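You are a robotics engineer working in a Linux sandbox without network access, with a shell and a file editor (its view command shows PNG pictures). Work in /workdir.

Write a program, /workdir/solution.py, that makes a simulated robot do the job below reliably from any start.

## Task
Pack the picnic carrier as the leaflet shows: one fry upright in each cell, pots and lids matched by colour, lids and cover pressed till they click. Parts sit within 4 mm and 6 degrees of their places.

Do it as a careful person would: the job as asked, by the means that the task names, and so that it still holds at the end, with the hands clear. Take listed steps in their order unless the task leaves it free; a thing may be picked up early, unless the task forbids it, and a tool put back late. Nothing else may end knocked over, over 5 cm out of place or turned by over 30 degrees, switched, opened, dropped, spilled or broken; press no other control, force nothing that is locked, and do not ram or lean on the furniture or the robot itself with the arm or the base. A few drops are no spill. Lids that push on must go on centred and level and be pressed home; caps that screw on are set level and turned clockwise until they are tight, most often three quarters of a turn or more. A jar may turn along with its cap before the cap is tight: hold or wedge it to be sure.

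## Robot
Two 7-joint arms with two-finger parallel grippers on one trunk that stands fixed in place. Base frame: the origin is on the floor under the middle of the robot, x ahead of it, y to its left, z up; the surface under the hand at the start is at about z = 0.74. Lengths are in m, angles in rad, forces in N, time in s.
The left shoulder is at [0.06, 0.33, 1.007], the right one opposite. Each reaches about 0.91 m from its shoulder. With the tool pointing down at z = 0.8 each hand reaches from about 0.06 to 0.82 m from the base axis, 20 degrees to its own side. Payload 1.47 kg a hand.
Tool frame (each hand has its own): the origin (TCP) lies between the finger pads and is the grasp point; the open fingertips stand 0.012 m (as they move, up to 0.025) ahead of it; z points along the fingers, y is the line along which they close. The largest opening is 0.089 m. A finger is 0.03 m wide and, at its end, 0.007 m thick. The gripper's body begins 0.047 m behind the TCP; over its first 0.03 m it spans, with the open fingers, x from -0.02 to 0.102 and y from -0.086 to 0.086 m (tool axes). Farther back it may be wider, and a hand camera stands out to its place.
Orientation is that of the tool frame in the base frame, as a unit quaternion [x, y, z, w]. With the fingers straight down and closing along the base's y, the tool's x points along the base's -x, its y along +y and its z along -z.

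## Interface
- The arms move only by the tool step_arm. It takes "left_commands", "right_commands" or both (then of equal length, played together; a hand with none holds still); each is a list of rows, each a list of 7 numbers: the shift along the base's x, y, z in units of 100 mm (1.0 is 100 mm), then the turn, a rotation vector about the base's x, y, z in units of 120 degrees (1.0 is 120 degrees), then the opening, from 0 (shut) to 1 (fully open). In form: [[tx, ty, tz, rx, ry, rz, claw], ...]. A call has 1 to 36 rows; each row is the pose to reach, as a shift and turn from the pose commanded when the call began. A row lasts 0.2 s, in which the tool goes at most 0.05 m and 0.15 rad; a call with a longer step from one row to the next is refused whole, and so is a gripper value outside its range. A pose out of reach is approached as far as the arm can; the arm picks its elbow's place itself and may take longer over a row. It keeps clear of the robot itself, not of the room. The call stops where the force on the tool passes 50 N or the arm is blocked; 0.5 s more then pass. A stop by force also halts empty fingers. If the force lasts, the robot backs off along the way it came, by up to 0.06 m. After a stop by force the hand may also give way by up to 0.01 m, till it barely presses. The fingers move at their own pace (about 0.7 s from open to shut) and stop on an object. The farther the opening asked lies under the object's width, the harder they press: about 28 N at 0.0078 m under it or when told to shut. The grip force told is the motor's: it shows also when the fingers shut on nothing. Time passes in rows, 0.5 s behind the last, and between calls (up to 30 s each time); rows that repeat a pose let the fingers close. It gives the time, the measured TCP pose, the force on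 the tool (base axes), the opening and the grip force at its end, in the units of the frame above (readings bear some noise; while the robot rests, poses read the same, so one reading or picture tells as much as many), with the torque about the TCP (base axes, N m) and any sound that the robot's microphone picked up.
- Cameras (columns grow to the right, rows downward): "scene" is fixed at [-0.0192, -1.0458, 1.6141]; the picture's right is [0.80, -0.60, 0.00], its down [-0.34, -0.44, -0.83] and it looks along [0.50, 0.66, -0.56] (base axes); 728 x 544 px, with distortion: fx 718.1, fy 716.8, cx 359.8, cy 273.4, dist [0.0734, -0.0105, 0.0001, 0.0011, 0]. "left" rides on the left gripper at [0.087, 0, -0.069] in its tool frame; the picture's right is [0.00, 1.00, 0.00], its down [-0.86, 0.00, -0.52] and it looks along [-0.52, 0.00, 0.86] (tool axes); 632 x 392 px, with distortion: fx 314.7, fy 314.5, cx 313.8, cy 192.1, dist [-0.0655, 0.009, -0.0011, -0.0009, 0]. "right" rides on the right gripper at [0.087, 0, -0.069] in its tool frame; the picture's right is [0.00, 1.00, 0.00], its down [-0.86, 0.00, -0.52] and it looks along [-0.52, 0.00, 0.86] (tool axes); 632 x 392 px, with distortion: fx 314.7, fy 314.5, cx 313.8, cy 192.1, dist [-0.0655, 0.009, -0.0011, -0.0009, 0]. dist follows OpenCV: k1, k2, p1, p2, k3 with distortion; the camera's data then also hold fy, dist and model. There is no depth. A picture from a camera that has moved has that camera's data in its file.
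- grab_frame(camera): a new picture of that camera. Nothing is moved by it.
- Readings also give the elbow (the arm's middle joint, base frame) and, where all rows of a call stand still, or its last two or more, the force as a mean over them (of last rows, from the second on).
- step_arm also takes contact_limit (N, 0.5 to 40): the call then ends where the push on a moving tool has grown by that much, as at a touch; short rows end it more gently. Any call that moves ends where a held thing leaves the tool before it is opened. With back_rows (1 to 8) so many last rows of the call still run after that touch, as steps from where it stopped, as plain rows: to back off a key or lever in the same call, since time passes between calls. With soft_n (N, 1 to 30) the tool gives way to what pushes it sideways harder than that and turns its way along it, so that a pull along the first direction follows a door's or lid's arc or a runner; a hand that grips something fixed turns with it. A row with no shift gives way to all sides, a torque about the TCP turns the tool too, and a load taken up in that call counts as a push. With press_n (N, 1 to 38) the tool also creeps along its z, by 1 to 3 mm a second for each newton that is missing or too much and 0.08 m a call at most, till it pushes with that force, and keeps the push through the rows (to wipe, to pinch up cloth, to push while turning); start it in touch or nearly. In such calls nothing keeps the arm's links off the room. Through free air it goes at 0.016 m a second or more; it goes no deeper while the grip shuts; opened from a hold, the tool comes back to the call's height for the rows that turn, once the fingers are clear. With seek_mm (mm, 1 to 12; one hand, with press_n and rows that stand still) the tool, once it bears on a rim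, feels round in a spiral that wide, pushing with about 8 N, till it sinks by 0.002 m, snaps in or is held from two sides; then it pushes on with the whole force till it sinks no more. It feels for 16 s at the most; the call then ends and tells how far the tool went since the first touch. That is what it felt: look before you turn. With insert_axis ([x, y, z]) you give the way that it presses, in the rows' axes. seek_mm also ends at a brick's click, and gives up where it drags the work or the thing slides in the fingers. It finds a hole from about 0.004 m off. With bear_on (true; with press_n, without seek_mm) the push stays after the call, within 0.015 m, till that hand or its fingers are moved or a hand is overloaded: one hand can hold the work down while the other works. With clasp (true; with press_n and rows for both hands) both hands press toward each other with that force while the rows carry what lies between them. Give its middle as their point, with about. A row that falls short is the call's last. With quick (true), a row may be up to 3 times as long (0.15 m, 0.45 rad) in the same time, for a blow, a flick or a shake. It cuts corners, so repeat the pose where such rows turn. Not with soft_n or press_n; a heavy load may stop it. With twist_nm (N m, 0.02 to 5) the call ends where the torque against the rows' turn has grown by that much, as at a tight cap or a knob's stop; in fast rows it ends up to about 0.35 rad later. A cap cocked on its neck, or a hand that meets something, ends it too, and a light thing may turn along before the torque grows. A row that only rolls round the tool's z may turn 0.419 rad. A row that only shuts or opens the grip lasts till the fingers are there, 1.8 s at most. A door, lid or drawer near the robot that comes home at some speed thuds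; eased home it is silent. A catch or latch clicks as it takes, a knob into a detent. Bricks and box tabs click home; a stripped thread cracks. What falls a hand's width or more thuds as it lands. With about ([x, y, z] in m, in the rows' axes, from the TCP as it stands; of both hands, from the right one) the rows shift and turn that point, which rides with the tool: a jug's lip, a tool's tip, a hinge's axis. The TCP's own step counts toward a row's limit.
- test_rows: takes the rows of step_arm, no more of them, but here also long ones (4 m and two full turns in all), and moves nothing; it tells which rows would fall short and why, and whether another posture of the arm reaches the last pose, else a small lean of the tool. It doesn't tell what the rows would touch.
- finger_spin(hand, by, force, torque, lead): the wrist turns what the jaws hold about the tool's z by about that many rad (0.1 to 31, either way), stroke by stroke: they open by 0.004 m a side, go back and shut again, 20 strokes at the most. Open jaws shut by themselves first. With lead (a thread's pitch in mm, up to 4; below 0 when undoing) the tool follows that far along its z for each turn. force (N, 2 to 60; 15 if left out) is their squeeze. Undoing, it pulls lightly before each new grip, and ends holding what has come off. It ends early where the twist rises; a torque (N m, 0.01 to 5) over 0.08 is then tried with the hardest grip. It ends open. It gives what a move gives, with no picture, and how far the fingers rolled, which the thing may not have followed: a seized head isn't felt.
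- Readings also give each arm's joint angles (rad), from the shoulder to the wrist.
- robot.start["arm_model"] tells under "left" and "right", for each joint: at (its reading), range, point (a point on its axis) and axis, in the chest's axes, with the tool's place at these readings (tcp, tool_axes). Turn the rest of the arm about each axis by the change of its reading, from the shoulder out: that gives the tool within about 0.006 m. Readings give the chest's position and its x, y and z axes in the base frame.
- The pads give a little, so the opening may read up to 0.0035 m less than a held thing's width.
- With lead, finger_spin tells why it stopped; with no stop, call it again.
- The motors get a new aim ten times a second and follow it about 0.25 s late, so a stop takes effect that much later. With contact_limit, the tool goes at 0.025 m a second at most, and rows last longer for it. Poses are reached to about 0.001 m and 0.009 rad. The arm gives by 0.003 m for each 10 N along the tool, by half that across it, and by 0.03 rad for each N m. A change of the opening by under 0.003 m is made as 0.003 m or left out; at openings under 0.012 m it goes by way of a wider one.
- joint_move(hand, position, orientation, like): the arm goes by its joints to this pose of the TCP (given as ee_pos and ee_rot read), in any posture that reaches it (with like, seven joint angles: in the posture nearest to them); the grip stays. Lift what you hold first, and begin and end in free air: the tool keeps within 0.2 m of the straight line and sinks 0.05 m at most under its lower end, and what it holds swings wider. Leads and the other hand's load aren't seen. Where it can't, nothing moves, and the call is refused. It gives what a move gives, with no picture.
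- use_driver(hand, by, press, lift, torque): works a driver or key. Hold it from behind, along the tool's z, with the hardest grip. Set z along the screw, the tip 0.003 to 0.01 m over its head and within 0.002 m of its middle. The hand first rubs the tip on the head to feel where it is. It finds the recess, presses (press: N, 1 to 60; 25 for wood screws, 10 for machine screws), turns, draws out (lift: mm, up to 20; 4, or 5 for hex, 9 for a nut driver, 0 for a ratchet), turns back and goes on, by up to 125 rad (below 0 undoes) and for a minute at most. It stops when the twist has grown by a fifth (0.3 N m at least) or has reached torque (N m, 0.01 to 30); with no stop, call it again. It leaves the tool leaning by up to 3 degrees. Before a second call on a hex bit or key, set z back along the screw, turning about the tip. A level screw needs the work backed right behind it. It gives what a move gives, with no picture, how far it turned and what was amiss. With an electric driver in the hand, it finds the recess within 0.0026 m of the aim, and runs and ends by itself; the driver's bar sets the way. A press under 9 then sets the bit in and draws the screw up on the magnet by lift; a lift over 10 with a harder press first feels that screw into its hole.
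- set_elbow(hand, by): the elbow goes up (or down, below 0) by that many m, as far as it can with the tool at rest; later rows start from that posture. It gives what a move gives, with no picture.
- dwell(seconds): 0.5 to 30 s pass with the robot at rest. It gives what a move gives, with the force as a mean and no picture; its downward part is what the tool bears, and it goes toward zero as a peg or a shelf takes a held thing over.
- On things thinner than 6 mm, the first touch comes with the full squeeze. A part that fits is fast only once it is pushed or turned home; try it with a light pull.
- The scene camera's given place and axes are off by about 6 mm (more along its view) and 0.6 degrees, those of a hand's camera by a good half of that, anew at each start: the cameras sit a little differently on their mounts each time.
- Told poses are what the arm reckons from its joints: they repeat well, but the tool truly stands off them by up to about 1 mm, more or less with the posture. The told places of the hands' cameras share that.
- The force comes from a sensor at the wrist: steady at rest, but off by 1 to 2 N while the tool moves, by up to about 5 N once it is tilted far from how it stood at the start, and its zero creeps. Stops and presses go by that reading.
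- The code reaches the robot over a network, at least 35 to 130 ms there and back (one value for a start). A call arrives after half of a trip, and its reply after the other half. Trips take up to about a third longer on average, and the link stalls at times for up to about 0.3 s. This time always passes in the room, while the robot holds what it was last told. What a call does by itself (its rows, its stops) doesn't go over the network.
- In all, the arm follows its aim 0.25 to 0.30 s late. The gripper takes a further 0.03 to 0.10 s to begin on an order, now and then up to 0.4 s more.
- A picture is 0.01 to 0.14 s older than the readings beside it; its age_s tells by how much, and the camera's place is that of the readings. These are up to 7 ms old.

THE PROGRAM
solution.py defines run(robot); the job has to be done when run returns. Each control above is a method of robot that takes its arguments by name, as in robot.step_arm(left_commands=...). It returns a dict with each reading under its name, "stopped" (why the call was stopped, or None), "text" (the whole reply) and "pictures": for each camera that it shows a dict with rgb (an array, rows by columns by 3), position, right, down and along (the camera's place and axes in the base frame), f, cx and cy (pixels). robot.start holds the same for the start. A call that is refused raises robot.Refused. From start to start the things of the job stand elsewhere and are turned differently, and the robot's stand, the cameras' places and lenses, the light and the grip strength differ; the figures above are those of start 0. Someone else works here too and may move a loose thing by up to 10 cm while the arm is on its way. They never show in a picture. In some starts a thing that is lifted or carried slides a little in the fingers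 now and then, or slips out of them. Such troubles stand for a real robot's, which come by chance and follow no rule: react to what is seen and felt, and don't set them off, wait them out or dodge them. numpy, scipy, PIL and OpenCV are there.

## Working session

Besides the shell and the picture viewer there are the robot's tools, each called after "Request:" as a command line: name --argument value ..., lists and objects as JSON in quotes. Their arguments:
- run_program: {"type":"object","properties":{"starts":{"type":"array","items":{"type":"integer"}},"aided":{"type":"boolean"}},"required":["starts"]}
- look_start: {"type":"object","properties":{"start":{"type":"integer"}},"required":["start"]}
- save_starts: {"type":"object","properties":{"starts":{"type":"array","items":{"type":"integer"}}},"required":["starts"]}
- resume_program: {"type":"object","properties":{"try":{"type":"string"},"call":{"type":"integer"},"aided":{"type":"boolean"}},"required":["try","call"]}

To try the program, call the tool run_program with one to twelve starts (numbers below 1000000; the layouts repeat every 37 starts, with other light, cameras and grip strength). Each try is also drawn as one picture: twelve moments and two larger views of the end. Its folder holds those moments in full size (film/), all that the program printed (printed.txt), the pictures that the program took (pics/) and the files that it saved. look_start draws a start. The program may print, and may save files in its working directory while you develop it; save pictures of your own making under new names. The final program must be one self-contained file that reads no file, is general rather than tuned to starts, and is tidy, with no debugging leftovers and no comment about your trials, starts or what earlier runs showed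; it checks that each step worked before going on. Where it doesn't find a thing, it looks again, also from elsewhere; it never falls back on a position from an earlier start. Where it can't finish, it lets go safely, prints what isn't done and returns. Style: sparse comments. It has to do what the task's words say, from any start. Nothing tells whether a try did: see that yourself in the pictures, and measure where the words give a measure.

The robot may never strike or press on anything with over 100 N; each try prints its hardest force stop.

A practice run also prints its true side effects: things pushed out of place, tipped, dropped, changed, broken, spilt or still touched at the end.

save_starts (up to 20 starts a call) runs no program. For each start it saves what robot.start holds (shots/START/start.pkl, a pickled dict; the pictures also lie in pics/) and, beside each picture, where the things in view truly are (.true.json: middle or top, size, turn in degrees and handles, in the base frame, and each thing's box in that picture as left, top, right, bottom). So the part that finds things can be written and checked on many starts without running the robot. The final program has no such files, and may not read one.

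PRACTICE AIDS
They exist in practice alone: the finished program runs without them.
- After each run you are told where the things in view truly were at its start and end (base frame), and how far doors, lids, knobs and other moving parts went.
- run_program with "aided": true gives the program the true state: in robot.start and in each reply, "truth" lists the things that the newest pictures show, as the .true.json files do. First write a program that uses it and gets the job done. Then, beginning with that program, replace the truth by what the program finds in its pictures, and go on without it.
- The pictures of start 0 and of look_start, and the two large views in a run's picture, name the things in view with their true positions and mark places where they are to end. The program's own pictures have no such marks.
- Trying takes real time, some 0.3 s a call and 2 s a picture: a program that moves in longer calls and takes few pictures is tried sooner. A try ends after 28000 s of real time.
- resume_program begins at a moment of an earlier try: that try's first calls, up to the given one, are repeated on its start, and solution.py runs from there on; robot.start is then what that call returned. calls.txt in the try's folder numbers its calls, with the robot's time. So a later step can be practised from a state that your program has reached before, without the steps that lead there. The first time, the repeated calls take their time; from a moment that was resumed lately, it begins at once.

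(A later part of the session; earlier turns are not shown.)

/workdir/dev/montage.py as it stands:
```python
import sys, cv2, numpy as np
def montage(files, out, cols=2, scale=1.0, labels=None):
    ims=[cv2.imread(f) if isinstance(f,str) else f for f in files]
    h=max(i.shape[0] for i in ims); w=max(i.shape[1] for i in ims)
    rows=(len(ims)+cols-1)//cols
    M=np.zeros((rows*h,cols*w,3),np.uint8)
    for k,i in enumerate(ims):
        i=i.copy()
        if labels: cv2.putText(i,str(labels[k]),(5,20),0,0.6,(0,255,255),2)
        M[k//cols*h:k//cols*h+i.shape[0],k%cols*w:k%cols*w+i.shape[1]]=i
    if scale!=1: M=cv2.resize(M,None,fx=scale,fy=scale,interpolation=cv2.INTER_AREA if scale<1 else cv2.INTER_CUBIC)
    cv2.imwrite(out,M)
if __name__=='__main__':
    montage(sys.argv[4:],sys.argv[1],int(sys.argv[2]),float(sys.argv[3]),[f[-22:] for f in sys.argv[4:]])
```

```bash
cd /workdir; cat src/50_scene.py; cat dev/hooks.py dev/rl.py dev/build.py
```

```text
# ---------------------------------------------------------------- the things on the table

WORKSPACE = 300, 1020, -650, 650
FOUND = 0.45


class Thing:
    """A thing whose pose is kept relative to what carries it; seats are its places in its home's frame."""

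    def __init__(self, name, shape, home=None, seats=(), entry=26, drops=(0,)):
        self.name, self.shape, self.home, self.seats, self.entry, self.drops = name, shape, home, seats, entry, drops
        self.carrier = self.local = self.seat = self.last = None

    @property
    def T(self):
        if self.carrier is None:
            return self.local
        return None if (T := self.carrier.T) is None else T @ self.local

    @property
    def centre(self):
        return apply(self.T, self.shape.centre)

    def put(self, T, carrier=None, seat=None):
        self.carrier, self.local, self.seat = carrier, T if carrier is None else inv(carrier.T) @ T, seat

    def lose(self):
        self.last = self.last if self.T is None else self.centre
        self.put(None)

    def rides(self, other):
        return self is other or isinstance(self.carrier, Thing) and self.carrier.rides(other)


def around(point, reach):
    return point[0] - reach, point[0] + reach, point[1] - reach, point[1] + reach


class Scene:
    """Where everything is, as far as the pictures tell."""

    def __init__(self):
        self.base, self.leaflet = Thing("base", BASE), Thing("leaflet", LEAFLET)
        self.tray, self.rack = Thing("tray", TRAY), Thing("rack", RACK)
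        self.pots = [Thing(f"{c} pot", POTS[c], self.base, [pose(x, 37, 6)]) for c, x in RINGS.items()]
        self.lids = [Thing(f"{c} lid", LIDS[c], pot, [pose(z=36)], 12, [3.5]) for c, pot in zip(RINGS, self.pots)]
        self.shaker = Thing("shaker", SHAKER, self.base, [pose(53.5, -40.5, 6)])
        self.ice = Thing("ice pack", ICE, self.base, [pose(53.5, -3.5, 6)])
        self.holder = Thing("holder", HOLDER, self.base, [pose(-30, -27.5, 6)])
        self.long = Thing("long divider", LONG, self.holder, [pose(z=3)], 53)
        grooves = [pose(x, 0, 3, 90) for x in (-16.5, 16.5)]
        self.shorts = [Thing("short divider", SHORT, self.holder, grooves, 56, [10, 14, 18]) for _ in grooves]
        cells = [pose(1.02 * x, 1.04 * y, 3) for x in (0, -33, 33) for y in (-16.5, 16.5)]
        self.fries = [Thing("fry", FRY, self.holder, cells, 57, [0, 6, 12, 20]) for _ in cells]
        self.cover = Thing("cover", COVER, self.base, [pose(z=16)], 19, [2])
        self.parts = [*self.pots, *self.lids, self.shaker, self.ice, self.holder, self.long, *self.shorts,
                      *self.fries, self.cover]
        self.things = [self.base, self.leaflet, self.tray, self.rack, *self.parts]
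        self.floor = TABLE
        self.bare = self.clutter = np.zeros(CELLS, bool)

    def others(self, thing=None):
        """Shapes and poses of everything but a thing and what it carries."""
        return [(t.shape, t.T) for t in self.things if t.T is not None and not t.rides(thing)]

    def model(self, thing):
        """A thing's shape with what sits firmly in it, and the loose things that it carries."""
        riders = [t for t in self.parts if t is not thing and t.T is not None and t.rides(thing)]
        firm = [t for t in riders if t.shape not in (FRY, LONG, SHORT)]
        shape = thing.shape.joined([(t.shape, inv(thing.T) @ t.T) for t in firm]) if firm else thing.shape
        return shape, [(t.shape, t.T) for t in riders if t not in firm]

    def relief(self, without=None):
        return Relief(self.others(without), np.float32(self.floor) + np.float32(100) * self.clutter)

    def find(self, thing, views, area, rests=None, floor=0.0, loose=False):
        stances = [thing.shape.resting(rest, self.floor + floor) for rest in rests or thing.shape.rests[:1]]
        T, q = search(self.model(thing)[0], views, self.others(thing), area, stances, loose, self.bare)
        if q > (0.52 if thing is self.base else 0.38 if thing is self.cover else FOUND):
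            thing.put(T)
            return True
        return False

    def find_all(self, views):
        """Look for everything that has no pose yet; returns what is still missing."""
        for thing in (self.leaflet, self.cover, self.tray, self.holder, self.rack, self.ice, self.shaker,
                      *self.pots, *self.lids):
            if thing.T is None:
                self.find(thing, views, WORKSPACE)
        for fry in self.fries if self.tray.T is not None else ():
            if fry.T is None and self.find(fry, views, around(self.tray.centre, 115), floor=12.5):
                fry.put(fry.T, self.tray)
        if self.long.T is None and self.rack.T is not None:
            def support(T):
                at = T @ pose(0, 40, 6)
                return fit(LONG, at, best_views(LONG, at, views), self.others(), freedom((0.3, 2, 1), (0, 0, 1), at))[1]

            self.rack.put(max((self.rack.T @ twin for twin in RACK.twins), key=support))
            for divider, y in zip((self.long, *self.shorts), (40, 0, -40)):
                divider.put(self.rack.T @ pose(0, y, 6), self.rack)
        return [thing for thing in self.things if thing.T is None]

    def chart(self, views):
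        """Map the bare table top, and what stands on it without being part of the job."""
        xs, ys = (CORNER[k] + np.arange(2, CELLS[k], 4) for k in (0, 1))
        grid = np.stack(np.meshgrid(xs, ys, self.floor, indexing="ij"), -1)[:, :, 0]
        plain = np.zeros(grid.shape[:2], bool)
        for view in views:
            uv = view.project(grid)
            plain |= (view.lookup(view.colour("table", 1), uv) > 128) & view.sees(uv)
        known = widen(Relief(self.others(), np.float32(0)).maps[12][2::4, 2::4], 5) > 0
        deep = np.nonzero(plain[:, abs(ys - self.base.T[1, 3]) < 300].mean(1) > 0.2)[0]
        wide = np.nonzero(plain[deep].mean(0) > 0.2)[0]
        top = np.zeros(plain.shape, np.uint8)
        top[deep[0] + 2:deep[-1], wide[0] + 2:wide[-1] - 2] = 1
        bare = top * cv2.morphologyEx((plain | known).astype(np.uint8), cv2.MORPH_CLOSE, np.ones((3, 3)))
        clutter = cv2.morphologyEx(top - bare, cv2.MORPH_OPEN, np.ones((7, 7)))
        self.bare, self.clutter = (np.kron(m, np.ones((4, 4), np.uint8)) > 0 for m in (bare, clutter))

    def refit(self, thing, views, shift=6.0, turn=4.0, least=0.8 * FOUND):
        """Adjust a thing's pose to the pictures; returns whether they show it there."""
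        (shape, loose), start = self.model(thing), thing.shape.levelled(thing.T)
        if thing.carrier is self.rack:
            start, spread = thing.T, freedom((3, 2, 0.5), (3, 0, 2), thing.T)
        elif thing.shape is FRY and thing.seat is not None:
            spread = freedom((5, 5, 2), (8, 8, 12))
        elif thing.seat is not None:
            spread = freedom((shift, shift, 0), (0, 0, turn))
        elif start is None:
            start, spread = thing.T, freedom(shift, 2 * turn)
        else:
            spread = freedom((shift, shift, 0.8), (0.3, 0.3, turn))
            if abs(apply(start, shape.corners)[:, 2].min() - self.floor) < 4:
                start = shape.resting(start, self.floor)
        T, q = fit(shape, thing.T if start is None else start, views, self.others(thing) + loose, spread)
        if q > least:
            thing.put(T, thing.carrier, thing.seat)
        return q > least

    def shown(self, thing, views):
        """The largest share of a thing's outline that one of the pictures should show."""
        points = apply(thing.T, thing.shape.corners[thing.shape.corners[:, 2] > 2])
        return max(view.visible(points, self.others(thing)).mean() for view in views)

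    def follow(self, thing, views):
        """Refit a thing, or find where it has been moved to; returns whether either worked."""
        if thing.seat is not None:
            return self.refit(thing, views, 2, 2)
        if self.refit(thing, views):
            return True
        height = apply(thing.T, thing.shape.corners)[:, 2].min() - self.floor
        axes = [2] if not thing.shape.spin else [0, 1, 2]
        rest = max(thing.shape.rests, key=lambda rest: -norm(rest[2, axes] - thing.T[2, axes]))
        return any(self.find(thing, views, around(thing.centre, 125), [rest], floor)
                   for floor in ([height, 0] if height > 4 else [0]))

    def update(self, views, point, reach=230):
        """Bring the things that stand on the table near a point up to date."""
        for thing in self.things:
            if thing.carrier is None and thing.T is not None and thing is not self.leaflet:
                if norm(thing.centre[:2] - point[:2]) < reach and self.shown(thing, views) > 0.7:
                    self.follow(thing, views)

    def starts(self, thing):
        """Where a thing can be gripped; a divider in its rack gives way by tilting."""
        if thing.carrier is not self.rack:
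            return [Spot(thing.T)]
        return [Spot(thing.T @ pose(z=44, roll=tilt) @ pose(z=-44), 3 * (tilt != 0) + (tilt / 5) ** 2)
                for tilt in range(-24, 25, 4)]

    def goals(self, thing):
        """Where a thing may be let go in its home; the inner cells are best filled first."""
        taken = [other.seat for other in self.parts if other is not thing and other.seats is thing.seats]
        return [Spot(thing.home.T @ seat @ pose(z=drop), 0.15 * (drop - thing.drops[0]) + 0.8 * (k > 1), k, drop)
                for k, seat in enumerate(thing.seats) if k not in taken for drop in thing.drops]

    def parking(self, thing):
        """Where a thing can be put down and gripped anew."""
        if thing.shape in (LONG, SHORT):
            slots = [self.rack.T @ pose(0, y, 6) for y in (-40, 0, 40)]
            return [Spot(T) for T in slots if not intrudes(thing.shape, T, self.others(thing), RACK)]
        free = self.bare & (self.relief(thing).maps[0] < self.floor + 1)
        room = cv2.distanceTransform(free.astype(np.uint8), cv2.DIST_L2, 5)[::10, ::10] - norm(thing.shape.half[:2])
        xs, ys = np.meshgrid(*(CORNER[k] + np.arange(0, CELLS[k], 10) for k in (0, 1)), indexing="ij")
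        spots = []
        for x, y in (thing.T[:2, 3], (500, 0)):
            merit = np.minimum(room, 70) - 0.15 * np.hypot(xs - x, ys - y) - 1e3 * (room < 14)
            i = np.unravel_index(merit.argmax(), merit.shape)
            for rest in thing.shape.rests if merit[i] > -500 else ():
                for yaw in range(0, 360, 45) if thing.shape.spin or abs(rest[2, 2]) < 0.5 else [0]:
                    T = thing.shape.resting(pose(yaw=yaw) @ rest, self.floor)
                    spots.append(Spot(shifted(T, *(np.array([xs[i], ys[i]]) - apply(T, thing.shape.centre)[:2]))))
        return spots




# ================================================================ DEV HOOKS
import time as _time, pickle as _pickle, traceback as _tb, sys as _sys
np.set_printoptions(suppress=True)
_LOG = open('log.txt', 'w'); _META = []; _N = [0]; _T0 = _time.time(); _TRUTH = [None]; _JOB = [None]; _TROUBLES = []
VERBOSE = True; MAX_TROUBLE = 5; STOP_AFTER = None
class _Abort(BaseException): pass
def _log(*a): _LOG.write('[%d %.0fs] ' % (_N[0], _time.time() - _T0) + ' '.join(map(str, a)) + '\n'); _LOG.flush()
_print = print
def print(t):
    _log('TROUBLE' if isinstance(t, Trouble) else 'SAY', t); _print(_N[0], str(t)[:70])
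    if isinstance(t, Trouble):
        _TROUBLES.append(t)
        if len(_TROUBLES) >= MAX_TROUBLE: raise _Abort()
def _show(T): return 'None' if T is None else '(%.1f %.1f %.1f yaw %.1f tilt %.1f)' % (*T[:3, 3], np.degrees(np.arctan2(T[1, 0], T[0, 0])), min(angle(T[:3, 2], np.array([0, 0, 1.])), 999))
def _name(shape):
    shape = shape.members[0][0]
    return next((k for k, v in globals().items() if v is shape), None) or shape.colour + ('pot' if shape in POTS.values() else 'lid')
def _lean(arm, T): return 'lean %.0f bear %.0f slack %.0f' % (np.copysign(angle(T[:3, 2], np.array([0, 0, -1.])), T[2, 0]), np.degrees(arm.bearing(T)), arm.slack(T))
class _Robot:
    def __init__(s, r): s.r = r; s.start = r.start; s.Refused = r.Refused
    def __getattr__(s, k):
        def f(**kw):
            _N[0] += 1
            try: out = getattr(s.r, k)(**kw)
            except s.Refused as e: _log('  REFUSED', k, str(e)[:200]); raise
            if out.get('truth'): _TRUTH[0] = out['truth']
            if k == 'test_rows' and 'short' in out['text']: _log('  test:', out['text'][:200])
            if k in ('step_arm', 'joint_move'):
                d = kw.get('hand') or ('left' if 'left_commands' in kw else 'right')
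                _log('    step' if k == 'step_arm' else '  joint_move', d[0], len(kw.get(d + '_commands', '')), (np.array(out[d + '_ee_pos']) * 1000).round(1), 'F', out[d + '_wrist_force'], 'w', out[d + '_opening'], 'q', np.round(out[d + '_joint angles'], 1), (out['stopped'] or '')[:90], *[l[:150] for l in out['text'].split('\n') if l.startswith('heard') or 'short' in l])
            return out
        return f
_look = Arm.look
def look(s):
    try: v = _look(s)
    except Trouble: _META.append(dict(n=_N[0], side=s.side, tool=s.T, opening=s.width, things=[], truth=None)); raise
    v.n = _N[0]
    _META.append(dict(n=v.n, side=s.side, tool=v.tool, opening=v.opening, truth=_TRUTH[0], q=s.joints, things=[(t.name, _name(t.shape), t.T) for t in _JOB[0].things]))
    return v
Arm.look = look
_FITS = []
def _err(shape, U):
    c = min((np.array(t['centre']) * 1000 - apply(U, shape.centre) for t in _TRUTH[0] or [] if 'centre' in t), key=norm, default=None)
    return -c if c is not None and norm(c) < 15 else None
def _keep(who, shape, T, U, q, views, others, spread):
    _FITS.append(dict(who=who, n=_N[0], shape=_name(shape), members=[(_name(s), t) for s, t in shape.members[1:]], T=T, U=U, q=q, views=[v.n for v in views], others=[(_name(s), t) for s, t in others], spread=spread, err=_err(shape, U), err0=_err(shape, T)))
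_fit = fit
def fit(shape, T, views, others, spread):
    U, q = _fit(shape, T, views, others, spread)
    who = _sys._getframe(1).f_code.co_qualname
    who = 'grip' if 'check_grip' in who else 'refit' if who == 'Scene.refit' else None
    if who:
        R = views[-1].tool[:3, :3].T if who == 'grip' else np.eye(3); e = _err(shape, U)
        _log('   ', who, _name(shape), 'q %.2f' % q, 'd', (R @ (apply(U, shape.centre) - apply(T, shape.centre))).round(1), 'r', (R @ np.degrees(rotvec(U @ inv(T)))).round(1), '' if e is None else 'err ' + str((R @ e).round(1)))
        _keep(who, shape, T, U, q, views, others, spread)
    return U, q
_search = search
def search(shape, views, others, area, stances, *a):
    T, q = _search(shape, views, others, area, stances, *a)
    _log('   search', _name(shape), len(views), len(stances), 'q %.2f' % q, _show(T))
    if T is not None: _keep('search', shape, T, T, q, best_views(shape, T, views), others, None)
    return T, q
def _wrap(cls, name, before=None, after=None):
    f = getattr(cls, name, None)
    if f is None: return
    def g(s, *a, **k):
        if before: _log(before(s, *a, **k))
        t = _time.time()
        out = f(s, *a, **k)
        if after: _log(after(s, out, *a, **k), '%.1fs' % (_time.time() - t))
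        return out
    setattr(cls, name, g)
def _plan(p): return '%s cost %.1f w %.0f pick[%.1f %s open %.0f] place[%.1f %s open %.0f seat %s drop %s]' % (p.arm.side, p.cost, p.width, p.pick.cost, _lean(p.arm, p.pick.tool), p.pick.opening, p.place.cost, _lean(p.arm, p.place.tool), p.place.opening, p.place.spot.seat, p.place.spot.drop) + (' PARK ' + _show(p.place.spot.pose) if p.place.spot.seat is None else '')
def _packed(s, o, t):
    if STOP_AFTER and STOP_AFTER in t.name: raise _Abort()
    return 'PACKED %s %s' % (t.name, o)
_wrap(Job, 'pack', lambda s, t: 'PACK ' + t.name + ' ' + _show(t.T), _packed)
_wrap(Job, 'choose', None, lambda s, o, t: '  plan ' + _plan(o))
_wrap(Job, 'take', None, lambda s, o, *a: '  took w %.1f q %s' % (o.arm.width, o.arm.joints.round(1)))
_wrap(Job, 'placing', None, lambda s, o, a, *r: '   placing ' + ('NONE' if o.tool is None else '%.1f %s seat %s drop %s' % (o.cost, _lean(a, o.tool), o.spot.seat, o.spot.drop)))
_wrap(Job, 'descend', None, lambda s, o, a, *r: '   descend short %.1f' % o)
_wrap(Job, 'insert', None, lambda s, o, *r: '  insert %s' % o)
_wrap(Job, 'press', None, lambda s, o, t, f: '  press %d proud %.1f clicks %s' % (f, o, [a.clicks for a in s.arms]))
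_wrap(Job, 'inspect', None, lambda s, o, t: '  inspect %s local %s' % (o, _show(t.local)))
_wrap(Job, 'recover', lambda s, t: 'RECOVER ' + t.name, lambda s, o, t: 'RECOVERED ' + _show(t.T))
_wrap(Job, 'draw_near', None, lambda s, o: 'DRAWN base ' + _show(s.base.T))
_wrap(Job, 'survey', None, lambda s, o: 'SURVEY floors %s base %s missing %s' % (np.round([a.floor for a in s.arms], 1), _show(s.base.T), [t.name for t in s.things if t.T is None]))
_init = Job.__init__
def init(s, robot): _init(s, robot); _JOB[0] = s
Job.__init__ = init
_run = run
def run(robot):
    try: _run(_Robot(robot))
    except _Abort: _log('ABORT')
    except Exception: _log(_tb.format_exc()); _print(_tb.format_exc()[-500:])
    j = _JOB[0]
    cv2.imwrite('chart.png', (j.bare * 100 + j.clutter * 255 + (j.relief().maps[0] > j.floor + 1) * ~j.clutter * 80).astype(np.uint8)[::-2, ::-2])
    _pickle.dump(dict(meta=_META, fits=_FITS, cameras={a.side: a.camera for a in j.arms}, floors={a.side: a.floor for a in j.arms}, grey={a.side: a.grey for a in j.arms}, bare=np.packbits(j.bare), clutter=np.packbits(j.clutter)), open('dev.pkl', 'wb'))
    _log('END')
"""offline loader of a dev run: R=Run(folder); R.view(n); R.fits"""
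import sys,glob,json,pickle,os; sys.path[:0]=['/workdir/dev','/workdir/tmp']
import build
from lib import *
import lib
from montage import montage
np.set_printoptions(suppress=True,precision=1,linewidth=200)
def shape_of(name):
    return getattr(lib,name) if hasattr(lib,name) else POTS[name[:-3]] if name.endswith('pot') else LIDS[name[:-3]]
class A: pass
class Run:
    def __init__(s,folder):
        s.folder=folder if os.path.exists(folder) else sorted(glob.glob('/workdir/runs/'+folder+'*'))[0]
        s.D=pickle.load(open(s.folder+'/dev.pkl','rb')); s.fits=s.D['fits']
        files=sorted((f for f in glob.glob(s.folder+'/pics/*.png') if not os.path.basename(f).startswith('000_') and 'scene' not in f),key=lambda f:int(os.path.basename(f).split('_')[0]))
        s.meta={m['n']:dict(m,file=f) for m,f in zip(s.D['meta'],files[-len(s.D['meta']):])}; s.cache={}
    def view(s,n):
        if n not in s.cache:
            m=s.meta[n]; p=json.load(open(m['file'][:-3]+'json')); p['rgb']=cv2.imread(m['file'])[...,::-1].copy()
            a=A(); a.grey=s.D['grey'][m['side']]; a.width=m['opening']; a.T=m['tool']; a.camera=s.D['cameras'][m['side']]; a.side=m['side']
            v=View(p,a); v.n=n; s.cache[n]=v
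        return s.cache[n]
    def things(s,n): return [(shape_of(sh),T) for _,sh,T in s.meta[n]['things'] if T is not None]
def show(T): return '(%.1f %.1f %.1f yaw %.1f tilt %.1f)'%(*T[:3,3],np.degrees(np.arctan2(T[1,0],T[0,0])),angle(T[:3,2],np.array([0,0,1.])))
def draw(v,things=(),others=(),crop=False,size=632,gain=1.2,text=''):
    uv=np.vstack([np.zeros((0,2))]+[v.project(v.edges(s,T,[o for o in others if o[1] is not T])[0]) for s,T in things])
    if crop:
        al=np.vstack([v.project(apply(T,s.corners)) for s,T in things]); c=(al.max(0)+al.min(0))/2; h=np.ptp(al,axis=0).max()/2*1.15+6; k=size/(2*h); o=c-h; W=H=size
    else: k=size/632; o=np.zeros(2); W,H=size,int(392*k)
    im=cv2.warpAffine(v.rgb[...,::-1].copy(),np.array([[k,0,-o[0]*k],[0,k,-o[1]*k]]),(W,H),flags=cv2.INTER_CUBIC); im=np.clip(im*gain,0,255).astype(np.uint8)
    for p in (uv-o)*k: cv2.circle(im,tuple((p*16).astype(int).tolist()),14,(255,0,255),-1,cv2.LINE_AA,4)
    cv2.putText(im,text or str(v.n),(4,14),0,0.5,(0,0,255),1,cv2.LINE_AA)
    return im
if __name__=='__main__':
    # rl.py RUN cols size n[:fit] ...   n:f draws the fits made on that picture, n:a all things
    R=Run(sys.argv[1]); ims=[]
    for a in sys.argv[4:]:
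        n,*k=a.split(':'); n=min(R.meta,key=lambda m:abs(m-int(n))); v=R.view(n)
        if k==['a']: th=R.things(n); ims.append(draw(v,th,th,size=int(sys.argv[3])))
        elif k:
            F=[f for f in R.fits if n in f['views'] and (k[0]=='f' or k[0] in f['shape'] or k[0] in f['who'])]
            F=list({f['shape']:f for f in F}.values())
            im=draw(v,size=int(sys.argv[3]))
            for f in F:
                uv=v.project(v.edges(shape_of(f['shape']),f['U'],[(shape_of(s),T) for s,T in f['others']])[0])*int(sys.argv[3])/632
                for p in uv: cv2.circle(im,tuple((p*16).astype(int).tolist()),14,(255,0,255),-1,cv2.LINE_AA,4)
            ims.append(im)
        else: ims.append(draw(v,size=int(sys.argv[3])))
    c=int(sys.argv[2]); ims+=[ims[0]*0]*(-len(ims)%c)
    cv2.imwrite('/workdir/tmp/o.png',np.vstack([np.hstack(ims[i:i+c]) for i in range(0,len(ims),c)]))
import glob,sys
src=''.join(open(f).read() for f in sorted(glob.glob('/workdir/src/*.py'))).rstrip()+'\n'
open('/workdir/tmp/lib.py','w').write(src)
if __name__=='__main__':
    open('/workdir/solution.py','w').write(src+(open('/workdir/dev/hooks.py').read()+''.join('\n'+a.replace('\\n','\n') for a in sys.argv[2:])+'\n' if sys.argv[1:2]==['dev'] else ''))
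```

```bash
cd /workdir; cat src/60_job.py
```

```text
# ---------------------------------------------------------------- the job

def cloud_of(arm):
    """Points on the hand and on what it holds, in the tool frame."""
    cloud = [*hand(round(arm.width), 2), hand(round(arm.width if arm.load else arm.wish), 2)[0]]
    if arm.load:
        low, high = arm.load.shape.centre - arm.load.shape.half, arm.load.shape.centre + arm.load.shape.half
        box = [(low[0], high[0], low[1], high[1], z) for z in (low[2], high[2])]
        cloud.append(apply(arm.load.local, skin(box, 9)))
    return np.vstack(cloud)


def over(T, other):
    """T at the height of another pose."""
    return shifted(T, z=other[2, 3] - T[2, 3])


class Job(Scene):
    def __init__(self, robot):
        super().__init__()
        self.arms = [Arm(robot, "left"), Arm(robot, "right")]
        self.active = None

    # moving

    def use(self, arm):
        if self.active is not arm:
            self.park()
        self.active, self.floor = arm, arm.floor

    def park(self):
        if arm := self.active:
            self.travel(arm, arm.rest)
            arm.unwind()
            self.active = None

    def clear_of(self, arm, T):
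        """The pose T, raised until the hand and its load are clear of everything."""
        relief = self.relief(arm.load)
        for _ in range(2):
            T = arm.within_reach(shifted(T, z=max(relief.rise(T, cloud_of(arm), 12) + 12, 0)), 4)
        return T

    def travel(self, arm, goal):
        """Rise clear of everything and move over it to a clear pose at or above the goal."""
        start = self.clear_of(arm, arm.T)
        if start[2, 3] > arm.T[2, 3] + 2:
            arm.go(arm.within_reach(shifted(arm.T, z=min(40, start[2, 3] - arm.T[2, 3])), 2), start, step=20)
        goal, cruise = self.clear_of(arm, goal), self.floor + (20 if arm.load else 115)
        if gap(arm.T, goal) > 3:
            arm.go(*route(arm, goal, self.relief(arm.load), cloud_of(arm), cruise), step=30 if arm.load else 45)

    def descend(self, arm, T, touch, slow=6):
        """Go straight down to T until something is touched; returns how far short of T the tool stopped."""
        height = max(arm.T[2, 3] - T[2, 3], 0)
        if gap(arm.T, over(T, arm.T)) > 3:
            arm.go(arm.within_reach(over(T, arm.T), 1), step=20)
        heights = [height, *np.arange(height, slow, -5), *np.arange(min(slow, height), 0, -2), 0]
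        arm.go(*(arm.within_reach(shifted(T, z=h), 1) for h in heights), step=8, touch=touch)
        return arm.T[2, 3] - T[2, 3]

    def back_off(self, arm, height):
        arm.go(arm.within_reach(shifted(arm.T, z=height), 1), step=12)

    # looking

    def sweep_table(self, shift=0):
        self.park()
        views = []
        for arm in self.arms:
            for x, y in (540, 380), (720, 350), (720, 40), (540, 70):
                T = tool(0, 0, 0, 0, 31)
                point = np.array([x - shift, (y + 2 * shift) * arm.sign, TABLE])
                arm.go(arm.within_reach(shifted(T, *(point - apply(T @ arm.camera, [0, 0, 410])))))
                views.append(arm.look())
            arm.grey = table_grey(views[-4:]) if arm.grey is None else arm.grey
            arm.go(arm.rest)
            arm.unwind()
        return views

    def survey(self):
        for arm in self.arms[::-1]:
            arm.go(shifted(arm.T, z=max(1050 - arm.T[2, 3], 0)), arm.rest)
            arm.unwind()
        views = self.sweep_table()
        if not self.find(self.base, views, WORKSPACE):
            views += self.sweep_table(50)
            if not self.find(self.base, views, WORKSPACE):
                raise Trouble("the base is not to be seen")
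        self.find(self.leaflet, views, WORKSPACE)
        for arm in self.arms:
            self.use(arm)
            close = []
            for bearing, lean in (110, 0), (0, 15), (-80, 0), (-145, 0):
                self.travel(arm, arm.aiming(self.base.centre, arm.sign * bearing, lean, 280))
                close.append(arm.look())
            T, _ = calibrate(arm, close, self.base.T, [])
            self.base.put(T)
            arm.floor = T[2, 3]
        for view in views:
            view.cache.clear()
        self.floor = np.mean([arm.floor for arm in self.arms])
        if self.find_all(views):
            views += self.sweep_table(50)
            for thing in self.find_all(views):
                thing.last = self.base.centre
        self.chart(views)

    def circle(self, point, distance=280):
        """Pictures of a point from three sides."""
        arm = min(self.arms, key=lambda a: (not a.load, norm(point - a.shoulder) - 80 * (a is self.active)))
        self.use(arm)
        views = []
        for bearing in sorted((-100, 0, 100), reverse=bool(arm.bearing(arm.T) > 0)):
            self.travel(arm, arm.aiming(np.r_[point[:2], self.floor + 20], bearing, 0 if bearing else 5, distance))
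            views.append(arm.look())
        return views

    def recover(self, thing):
        """Find a thing that is not where it was thought to be."""
        rests = thing.shape.rests
        for wide in False, True:
            views = self.sweep_table() if wide else self.circle(thing.last)
            self.update(views, thing.last)
            if self.find(thing, views, WORKSPACE if wide else around(thing.last, 190), rests):
                return
            if any(self.find(thing, views, around(thing.last, 130), rests, floor, True) for floor in (8, 25, 50)):
                return
        raise Trouble(f"the {thing.name} is not to be seen")

    def check_home(self, thing, view):
        """Refit what a thing is to go into."""
        if not self.follow(self.base, [view]):
            if not self.follow(self.base, self.circle(self.base.centre, 330)):
                raise Trouble("the base is not to be seen")
        elif thing.home is not self.base:
            self.refit(thing.home, [view], 1.2, 1.2, 0.7)

    def check_grip(self, arm, view):
        """Refit the held thing, which may have slid in the fingers."""
        def refit(shift, turn):
            spread = freedom((shift, 0.6, shift), (0.6, turn, 0.6), arm.T)
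            return fit(thing.shape, thing.T, [view], self.others(thing), spread)

        thing = arm.load
        T, q = refit(1.3, 1.5)
        if q < 0.7:
            slid, better = refit(12, 22)
            T, q = (slid, better) if better > max(q + 0.15, 0.4) else (T, q)
        if q > 0.3:
            thing.put(T, arm)

    # handling

    def choose(self, thing):
        """The best way to move a thing: home if it can be, else to where it can be gripped anew."""
        arms = {arm: 0.8 * (arm is not self.active) for arm in self.arms}
        relief, starts, goals = self.relief(thing), self.starts(thing), self.goals(thing)
        best = best_plan(arms, thing.shape, starts, goals, relief)
        least = best.cost - 8
        for spot in self.parking(thing) if least > 10 else ():
            there = best_plan(arms, thing.shape, starts, [spot], relief)
            if there.cost < least and apart(thing.shape, spot.pose, thing.T) > 15:
                onward = best_plan(arms, thing.shape, [spot], goals, relief).cost
                aimless = 100 + angle(spot.pose[:3, 2], goals[0].pose[:3, 2]) + 20 * RANDOM.random()
                if there.cost + min(onward, aimless) < least:
                    best, least = there, there.cost + min(onward, aimless)
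        if best.arm is None:
            raise Trouble(f"no grip on the {thing.name}")
        return best

    @staticmethod
    def vantage(thing, T):
        """A pose behind a grip from which the camera sees the thing well."""
        if T[2, 0] < -0.1 or T[2, 0] > 0.6:
            T = tool(*thing.centre, np.degrees(np.arctan2(T[1, 0], T[0, 0])), 30 * (T[2, 0] > 0))
        return T @ pose(z=apply(inv(T), thing.centre)[2] - 55 - 1.1 * thing.shape.radius)

    def study(self, thing, arm, vantage):
        """Look at a thing from close by; returns whether it was where it was thought to be."""
        views, before = [], thing.T
        if thing.shape in (LONG, SHORT):
            self.travel(arm, min((vantage @ pose(y=y) for y in (-75, 75)), key=lambda T: -arm.slack(T)))
            views.append(arm.look())
        self.travel(arm, vantage)
        views.append(arm.look())
        self.update(views, arm.T[:3, 3])
        if not self.follow(thing, views):
            thing.lose()
            raise Trouble(f"the {thing.name} is not where it was")
        return apart(thing.shape, before, thing.T) < 12

    def take(self, thing, choose):
        """Look at a thing and grip it by the plan that choose gives."""
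        seen = None
        for _ in range(8):
            plan = choose(thing)
            arm, pick, place = plan.arm, plan.pick.tool, plan.place.tool
            if arm is self.active and abs(arm.joints[2]) > 1.2:
                self.park()
            self.use(arm)
            vantage, lifted, lowering = (arm.within_reach(T, 4) for T in (
                self.vantage(thing, pick), shifted(pick, z=60), shifted(place, z=60)))
            if not arm.can(vantage, lifted, pick, lifted, lowering, place):
                arm.shunned.append(place if arm.can(vantage, lifted, pick) else pick)
                continue
            arm.wish = plan.pick.opening
            if seen is arm:
                break
            seen = arm if self.study(thing, arm, vantage) else None
        else:
            raise Trouble(f"no way to the {thing.name}")
        self.travel(arm, pick)
        if self.descend(arm, pick, 5, 2) > 2:
            arm.shunned.append(pick)
            raise Trouble(f"something is in the way of the {thing.name}")
        arm.grip(0)
        if abs(arm.width - plan.width) > min(4.5, 0.55 * plan.width):
            arm.grip(plan.pick.opening)
            arm.shunned.append(pick)
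            raise Trouble(f"the grip on the {thing.name} missed")
        return plan

    def lift(self, thing):
        """Pick a thing up; returns the spot that it is meant for."""
        plan = self.take(thing, self.choose)
        arm, local = plan.arm, inv(plan.pick.tool) @ plan.pick.spot.pose
        leaving = plan.pick.spot.pose[:3, 2] if thing.carrier is self.rack else np.array([0, 0, 1])
        thing.put(arm.T @ local, arm)
        arm.load, arm.hold = thing, arm.width
        arm.go(arm.within_reach(shifted(arm.T, *16 * leaving), 1), step=8)
        return plan.place.spot

    def placing(self, arm, spots):
        """How to bring the held thing to one of the spots with the grip as it is."""
        thing = arm.load
        grips = Grips(arm.width, inv(thing.local)[None], None)
        return Stops(arm, thing.shape, grips, spots, self.relief(thing), NARROW).best(0)

    def release(self, arm, opening, T, carrier=None, seat=None):
        thing, arm.load = arm.load, None
        thing.put(T, carrier, seat)
        arm.grip(opening)

    def set_down(self, arm, spot=None):
        """Put the held thing down, at the given spot if that can be."""
        thing = arm.load
        stop = self.placing(arm, [spot] if spot else [])
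        if stop.tool is None:
            stop = self.placing(arm, variants(thing.shape, self.parking(thing)))
        if stop.tool is None:
            raise Trouble(f"no place to put the {thing.name} down")
        self.travel(arm, stop.tool)
        self.descend(arm, shifted(stop.tool, z=-6), 3, 14)
        self.release(arm, stop.opening, stop.spot.pose, self.rack if thing.shape in (LONG, SHORT) else None)

    def hover(self, arm):
        """Bring the held thing just over its place, by sight; returns the stop there, or None."""
        thing = arm.load
        stop = self.placing(arm, variants(thing.shape, self.goals(thing)))
        for _ in range(6):
            if stop.tool is None:
                break
            local = inv(thing.home.T) @ stop.spot.pose
            if gap(arm.T, over(stop.tool, arm.T), 100) > 8:
                self.travel(arm, stop.tool)
            entry = shifted(stop.tool, z=thing.entry - stop.spot.drop)
            if arm.T[2, 3] > entry[2, 3] + 12 and arm.checked:
                self.descend(arm, entry, 5, 0)
            view = arm.look()
            self.check_grip(arm, view)
            self.check_home(thing, view)
            stop, arm.checked = self.placing(arm, [stop.spot._replace(pose=thing.home.T @ local)]), True
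            if stop.tool is None:
                stop = self.placing(arm, variants(thing.shape, self.goals(thing)))
            elif gap(arm.T, over(stop.tool, arm.T), 100) < 8 and arm.T[2, 3] < entry[2, 3] + 14:
                return stop
        return None

    def insert(self, arm):
        """Bring the held thing home; returns whether it went in."""
        thing, arm.checked = arm.load, False
        for x, y in (0, 0), (0, 0), (1.5, 0), (-1.5, 0), (0, 1.5), (0, -1.5), (3.2, 0), (-3.2, 0):
            if (stop := self.hover(arm)) is None:
                break
            across, drop = stop.tool[:2, 1], stop.spot.drop
            target = shifted(stop.tool, *(y * across + x * across[::-1] * (-1, 1)), -3)
            short = self.descend(arm, target, 4) - 3
            if short < (25 - drop if thing.shape in (FRY, SHORT) else 5):
                self.release(arm, stop.opening, shifted(stop.spot.pose, z=-drop), thing.home, stop.spot.seat)
                return True
            self.back_off(arm, max(thing.entry - drop - short, 6))
        return False

    def press(self, thing, force):
        """Press on the middle of a thing's top; returns how far above its seat it stayed, roughly."""
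        grips = pokes(thing.shape.centre[2] + thing.shape.half[2])
        relief, spots, stops = self.relief(thing), variants(thing.shape, [Spot(thing.T)]), []
        for arm in self.arms:
            options = Stops(arm, thing.shape, grips, spots, relief, [0])
            stops += [(options.best(g), grips.costs[g] + 6 * (arm is not self.active), arm)
                      for g in np.argsort(options.bounds + grips.costs)[:6]]
        stop, _, arm = min(stops, key=lambda s: s[0].cost + s[1])
        if stop.tool is None:
            raise Trouble(f"the {thing.name} cannot be reached")
        self.use(arm)
        self.travel(arm, shifted(stop.tool, z=thing.drops[-1] + 8))
        arm.grip(0)
        self.descend(arm, shifted(stop.tool, z=-6 - force), force, force + 10)
        proud = arm.T[2, 3] - stop.tool[2, 3] + 3
        arm.go(arm.within_reach(shifted(stop.tool, z=10), 1), step=10)
        return proud

    def fasten(self, thing):
        """Press a thing home if it needs that; returns whether it is."""
        if thing.shape is SHORT:
            return any(self.press(thing, force) < 2.5 for force in (6, 14))
        for force in (24, 34) if thing in (*self.lids, self.cover) else ():
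            self.press(thing, force)
            if any(arm.clicks for arm in self.arms):
                break
        else:
            return thing not in (*self.lids, self.cover)
        return True

    def inspect(self, thing):
        """Whether pictures show a thing at its seat."""
        arm = self.active
        self.travel(arm, self.vantage(thing, arm.T))
        view = arm.look()
        self.check_home(thing, view)
        if self.refit(thing, [view], 2, 2):
            return True
        views = self.circle(thing.centre, 220)
        return self.follow(self.base, views) and self.refit(thing, views, 2, 2, 0.25)

    def pack(self, thing):
        """Bring a thing home, whatever state it is in; returns whether that worked."""
        for attempt in range(10):
            arm = thing.carrier if thing.carrier in self.arms else None
            try:
                if attempt and self.active:
                    self.back_off(self.active, 25)
                if thing.T is None:
                    self.recover(thing)
                if thing.seat is None:
                    spot = None if arm else self.lift(thing)
                    for arm in self.arms:
                        arm.clicks = 0
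                    if spot and spot.seat is None or not self.insert(thing.carrier):
                        self.set_down(thing.carrier, spot if spot and spot.seat is None else None)
                        continue
                if self.fasten(thing) and self.inspect(thing):
                    return True
                thing.lose()
                raise Trouble(f"the {thing.name} does not sit right")
            except Trouble as trouble:
                print(trouble)
        return False

    def draw_near(self):
        """Slide the carrier by its holder toward the arm that serves the rack, if it is at the end of its reach."""
        def slack(point):
            return arm.slack(tool(*point[:2], self.floor + 140, 0))

        def choose(holder):
            plan = best_plan({a: 0 for a in self.arms}, HOLDER, [Spot(holder.T)], [Spot(holder.T)], self.relief(holder))
            if plan.arm is None:
                raise Trouble("no grip on the holder")
            return plan

        arm = min(self.arms, key=lambda a: norm(self.long.centre - a.shoulder))
        centre = self.holder.centre
        if slack(centre) > 12:
            return
        rim = apply(self.base.T, pieces(outline(91, 72, 0), 6)[:, :3])
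        taken = ~self.bare | (self.relief(self.base).maps[12] > self.floor + 1)
        shifts = [length * np.array([np.cos(a), np.sin(a), 0]) for length in range(20, 260, 10)
                  for a in arm.azimuth(centre) + np.pi + np.radians(np.arange(-75, 76, 15))]
        shifts = [s for s in shifts
                  if all(taken[cells_of(rim + s * k)].sum() <= taken[cells_of(rim)].sum() for k in np.linspace(0, 1, 15))]
        if shifts:
            shift = max(shifts, key=lambda s: min(slack(centre + s), 45) - 0.1 * norm(s))
            arm = self.take(self.holder, choose).arm
            start = arm.T
            arm.go(shifted(start, *shift), step=5, touch=18)
            self.base.put(shifted(self.base.T, *(arm.T - start)[:3, 3]))
            arm.grip(arm.width + 10)
            self.inspect(self.holder)

    def work(self):
        """Pack the parts in the leaflet's order; returns those that are not done."""
        todo = list(self.parts)
        try:
            self.survey()
            while todo:
                if todo[0] is self.long:
                    self.draw_near()
                if todo[0].shape is FRY:
                    todo[:-1] = sorted(todo[:-1], key=lambda fry: np.inf if fry.T is None else fry.centre[0])
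                if not self.pack(todo[0]):
                    break
                todo.pop(0)
        except Trouble as trouble:
            print(trouble)
        with suppress(Trouble):
            if self.active and self.active.load:
                self.set_down(self.active)
        with suppress(Trouble):
            self.park()
        return todo


def run(robot):
    left = Job(robot).work()
    print("not done: " + ", ".join(thing.name for thing in left) if left else "the carrier is packed")
```

```bash
cd /workdir; python dev/build.py dev; python -c "import solution" 2>&1 | tail -3; rm -f log.txt
```

```text
(no output)
```

Request:
run_program --starts '[1,5,16,26]' --aided true

```text
start 1: the program ran to its end; ended at 17 s after 7 calls; force stops 0; side effects: none; picture: runs/014_start1/film.png
truly, at the start (base frame, m): carrier base middle [0.533, -0.048, 0.754], turned -98.0 degrees; mayonnaise pot middle [0.424, -0.294, 0.761], turned -79.0 degrees; horseradish pot middle [0.43, -0.433, 0.761], turned -113.0 degrees; mustard pot middle [0.567, -0.208, 0.761], turned -85.0 degrees; ice pack middle [0.362, 0.225, 0.771], turned -64.0 degrees; parmesan shaker middle [0.38, -0.14, 0.773], turned 112.0 degrees; fry holder middle [0.37, 0.042, 0.765], turned -118.0 degrees; long divider middle [0.555, 0.118, 0.771], turned -89.0 degrees; short divider middle [0.515, 0.117, 0.771], turned -89.0 degrees; short divider middle [0.475, 0.117, 0.771], turned -89.0 degrees; zucchini fry middle [0.562, 0.343, 0.762], turned -77.0 degrees; zucchini fry middle [0.569, 0.302, 0.762], turned -84.0 degrees; zucchini fry middle [0.577, 0.253, 0.762], turned -78.0 degrees; zucchini fry middle [0.667, 0.364, 0.762], turned -82.0 degrees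; zucchini fry middle [0.676, 0.315, 0.762], turned -76.0 degrees; zucchini fry middle [0.683, 0.272, 0.762], turned -80.0 degrees
truly, at the end (base frame, m): carrier base middle [0.533, -0.048, 0.754], turned -98.0 degrees; mayonnaise pot middle [0.424, -0.294, 0.761], turned -79.0 degrees; horseradish pot middle [0.43, -0.433, 0.761], turned -113.0 degrees; ice pack middle [0.362, 0.225, 0.771], turned -64.0 degrees; parmesan shaker middle [0.38, -0.14, 0.773], turned 112.0 degrees; fry holder middle [0.37, 0.042, 0.765], turned -118.0 degrees; long divider middle [0.555, 0.118, 0.771], turned -89.0 degrees; short divider middle [0.515, 0.117, 0.771], turned -89.0 degrees; short divider middle [0.475, 0.117, 0.771], turned -89.0 degrees; zucchini fry middle [0.562, 0.343, 0.762], turned -77.0 degrees; zucchini fry middle [0.569, 0.302, 0.762], turned -84.0 degrees; zucchini fry middle [0.577, 0.253, 0.762], turned -78.0 degrees; zucchini fry middle [0.667, 0.364, 0.762], turned -82.0 degrees; zucchini fry middle [0.676, 0.315, 0.762], turned -76.0 degrees; zucchini fry middle [0.683, 0.272, 0.762], turned -80.0 degrees; white pot lid middle [0.357, -0.413, 0.746], turned 3.0 degrees
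iews.append(arm.look())
                 ~~~~~~~~^^
  File "solution.py", line 1648, in look
    try: v = _look(s)
             ~~~~~^^^
  File "solution.py", line 697, in look
    self.read(reply)
    ~~~~~~~~~^^^^^^^
  File "solution.py", line 683, in read
    self.T = pose(*get("ee_pos") * 1000)
                   ~~~^^^^^^^^^^
  File "solution.py", line 681, in get
    return np.array(reply[f"{self.side}_{key}"], float)
                    ~~~~~^^^^^^^^^^^^^^^^^^^^^^
KeyError: 'left_ee_pos'

start 5: the program ran to its end; ended at 16 s after 6 calls; force stops 0; side effects: none; picture: runs/014_start5/film.png
truly, at the start (base frame, m): carrier base middle [0.523, 0.013, 0.754], turned 19.0 degrees; mayonnaise pot middle [0.646, -0.154, 0.761], turned -72.0 degrees; horseradish pot middle [0.557, -0.277, 0.761], turned -35.0 degrees; mustard pot middle [0.58, -0.172, 0.761], turned -94.0 degrees; ice pack middle [0.459, 0.31, 0.771], turned 1.0 degrees; parmesan shaker middle [0.671, 0.012, 0.773], turned -22.0 degrees; fry holder middle [0.456, 0.178, 0.765], turned -94.0 degrees; long divider middle [0.648, 0.201, 0.771], turned -92.0 degrees; short divider middle [0.608, 0.202, 0.771], turned -92.0 degrees; short divider middle [0.568, 0.204, 0.771], turned -92.0 degrees; zucchini fry middle [0.643, 0.41, 0.762], turned -94.0 degrees; zucchini fry middle [0.638, 0.369, 0.762], turned -101.0 degrees; zucchini fry middle [0.632, 0.319, 0.762], turned -95.0 degrees; zucchini fry middle [0.751, 0.399, 0.762], turned -99.0 degrees; zucchini fry middle [0.744, 0.349, 0.762], turned -93.0 degrees; zucchini fry middle [0.739, 0.306, 0.762], turned -97.0 degrees
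truly, at the end (base frame, m): carrier base middle [0.523, 0.013, 0.754], turned 19.0 degrees; mayonnaise pot middle [0.646, -0.154, 0.761], turned -72.0 degrees; horseradish pot middle [0.557, -0.277, 0.761], turned -35.0 degrees; mustard pot middle [0.58, -0.172, 0.761], turned -94.0 degrees; ice pack middle [0.459, 0.31, 0.771], turned 1.0 degrees; parmesan shaker middle [0.671, 0.012, 0.773], turned -22.0 degrees; fry holder middle [0.456, 0.178, 0.765], turned -94.0 degrees; long divider middle [0.648, 0.201, 0.771], turned -92.0 degrees; short divider middle [0.608, 0.202, 0.771], turned -92.0 degrees; short divider middle [0.568, 0.204, 0.771], turned -92.0 degrees; zucchini fry middle [0.643, 0.41, 0.762], turned -94.0 degrees; zucchini fry middle [0.638, 0.369, 0.762], turned -101.0 degrees; zucchini fry middle [0.632, 0.319, 0.762], turned -95.0 degrees; zucchini fry middle [0.751, 0.399, 0.762], turned -99.0 degrees; zucchini fry middle [0.744, 0.349, 0.762], turned -93.0 degrees; zucchini fry middle [0.739, 0.306, 0.762], turned -97.0 degrees
iews.append(arm.look())
                 ~~~~~~~~^^
  File "solution.py", line 1648, in look
    try: v = _look(s)
             ~~~~~^^^
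  File "solution.py", line 697, in look
    self.read(reply)
    ~~~~~~~~~^^^^^^^
  File "solution.py", line 683, in read
    self.T = pose(*get("ee_pos") * 1000)
                   ~~~^^^^^^^^^^
  File "solution.py", line 681, in get
    return np.array(reply[f"{self.side}_{key}"], float)
                    ~~~~~^^^^^^^^^^^^^^^^^^^^^^
KeyError: 'left_ee_pos'

start 16: the program ran to its end; ended at 28 s after 9 calls; force stops 0; side effects: none; picture: runs/014_start16/film.png
truly, at the start (base frame, m): carrier base middle [0.59, 0.091, 0.754], turned -83.0 degrees; mayonnaise pot middle [0.446, -0.07, 0.761], turned -71.0 degrees; horseradish pot middle [0.565, -0.202, 0.761], turned 123.0 degrees; mustard pot middle [0.631, -0.072, 0.761], turned -151.0 degrees; ice pack middle [0.457, 0.407, 0.771], turned 41.0 degrees; parmesan shaker middle [0.744, 0.083, 0.773], turned -157.0 degrees; fry holder middle [0.495, 0.263, 0.765], turned 91.0 degrees; long divider middle [0.696, 0.283, 0.771], turned -85.0 degrees; short divider middle [0.656, 0.279, 0.771], turned -85.0 degrees; short divider middle [0.616, 0.276, 0.771], turned -85.0 degrees; zucchini fry middle [0.624, 0.524, 0.762], turned -108.0 degrees; zucchini fry middle [0.609, 0.485, 0.762], turned -115.0 degrees; zucchini fry middle [0.591, 0.439, 0.762], turned -109.0 degrees; zucchini fry middle [0.726, 0.488, 0.762], turned -113.0 degrees; zucchini fry middle [0.708, 0.441, 0.762], turned -107.0 degrees; zucchini fry middle [0.692, 0.401, 0.762], turned -111.0 degrees
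truly, at the end (base frame, m): carrier base middle [0.59, 0.091, 0.754], turned -83.0 degrees; mayonnaise pot middle [0.446, -0.07, 0.761], turned -71.0 degrees; horseradish pot middle [0.565, -0.202, 0.761], turned 123.0 degrees; mustard pot middle [0.631, -0.072, 0.761], turned -151.0 degrees; ice pack middle [0.457, 0.407, 0.771], turned 41.0 degrees; parmesan shaker middle [0.744, 0.083, 0.773], turned -157.0 degrees; fry holder middle [0.495, 0.263, 0.765], turned 91.0 degrees; long divider middle [0.696, 0.283, 0.771], turned -85.0 degrees; short divider middle [0.656, 0.279, 0.771], turned -85.0 degrees; short divider middle [0.616, 0.276, 0.771], turned -85.0 degrees; zucchini fry middle [0.624, 0.524, 0.762], turned -108.0 degrees; zucchini fry middle [0.609, 0.485, 0.762], turned -115.0 degrees; zucchini fry middle [0.591, 0.439, 0.762], turned -109.0 degrees; zucchini fry middle [0.726, 0.488, 0.762], turned -113.0 degrees; zucchini fry middle [0.708, 0.441, 0.762], turned -107.0 degrees; zucchini fry middle [0.692, 0.401, 0.762], turned -111.0 degrees
iews.append(arm.look())
                 ~~~~~~~~^^
  File "solution.py", line 1648, in look
    try: v = _look(s)
             ~~~~~^^^
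  File "solution.py", line 697, in look
    self.read(reply)
    ~~~~~~~~~^^^^^^^
  File "solution.py", line 683, in read
    self.T = pose(*get("ee_pos") * 1000)
                   ~~~^^^^^^^^^^
  File "solution.py", line 681, in get
    return np.array(reply[f"{self.side}_{key}"], float)
                    ~~~~~^^^^^^^^^^^^^^^^^^^^^^
KeyError: 'left_ee_pos'

start 26: the program ran to its end; ended at 16 s after 6 calls; force stops 0; side effects: none; picture: runs/014_start26/film.png
truly, at the start (base frame, m): carrier base middle [0.575, 0.031, 0.754], turned -99.0 degrees; mayonnaise pot middle [0.593, -0.211, 0.761], turned -63.0 degrees; horseradish pot middle [0.635, -0.315, 0.761], turned -75.0 degrees; mustard pot middle [0.588, -0.134, 0.761], turned 112.0 degrees; ice pack middle [0.433, 0.313, 0.771], turned -101.0 degrees; parmesan shaker middle [0.711, -0.005, 0.773], turned 170.0 degrees; fry holder middle [0.518, 0.21, 0.765], turned -1.0 degrees; long divider middle [0.703, 0.21, 0.771], turned -100.0 degrees; short divider middle [0.664, 0.217, 0.771], turned -100.0 degrees; short divider middle [0.625, 0.224, 0.771], turned -100.0 degrees; zucchini fry middle [0.543, 0.435, 0.762], turned -92.0 degrees; zucchini fry middle [0.539, 0.394, 0.762], turned -99.0 degrees; zucchini fry middle [0.535, 0.344, 0.762], turned -93.0 degrees; zucchini fry middle [0.651, 0.43, 0.762], turned -97.0 degrees; zucchini fry middle [0.646, 0.38, 0.762], turned -91.0 degrees; zucchini fry middle [0.643, 0.337, 0.762], turned -95.0 degrees
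truly, at the end (base frame, m): carrier base middle [0.575, 0.031, 0.754], turned -99.0 degrees; mayonnaise pot middle [0.593, -0.211, 0.761], turned -63.0 degrees; horseradish pot middle [0.635, -0.315, 0.761], turned -75.0 degrees; mustard pot middle [0.588, -0.134, 0.761], turned 112.0 degrees; ice pack middle [0.433, 0.313, 0.771], turned -101.0 degrees; parmesan shaker middle [0.711, -0.005, 0.773], turned 170.0 degrees; fry holder middle [0.518, 0.21, 0.765], turned -1.0 degrees; long divider middle [0.703, 0.21, 0.771], turned -100.0 degrees; short divider middle [0.664, 0.217, 0.771], turned -100.0 degrees; short divider middle [0.625, 0.224, 0.771], turned -100.0 degrees; zucchini fry middle [0.543, 0.435, 0.762], turned -92.0 degrees; zucchini fry middle [0.539, 0.394, 0.762], turned -99.0 degrees; zucchini fry middle [0.535, 0.344, 0.762], turned -93.0 degrees; zucchini fry middle [0.651, 0.43, 0.762], turned -97.0 degrees; zucchini fry middle [0.646, 0.38, 0.762], turned -91.0 degrees; zucchini fry middle [0.643, 0.337, 0.762], turned -95.0 degrees
iews.append(arm.look())
                 ~~~~~~~~^^
  File "solution.py", line 1648, in look
    try: v = _look(s)
             ~~~~~^^^
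  File "solution.py", line 697, in look
    self.read(reply)
    ~~~~~~~~~^^^^^^^
  File "solution.py", line 683, in read
    self.T = pose(*get("ee_pos") * 1000)
                   ~~~^^^^^^^^^^
  File "solution.py", line 681, in get
    return np.array(reply[f"{self.side}_{key}"], float)
                    ~~~~~^^^^^^^^^^^^^^^^^^^^^^
KeyError: 'left_ee_pos'
```

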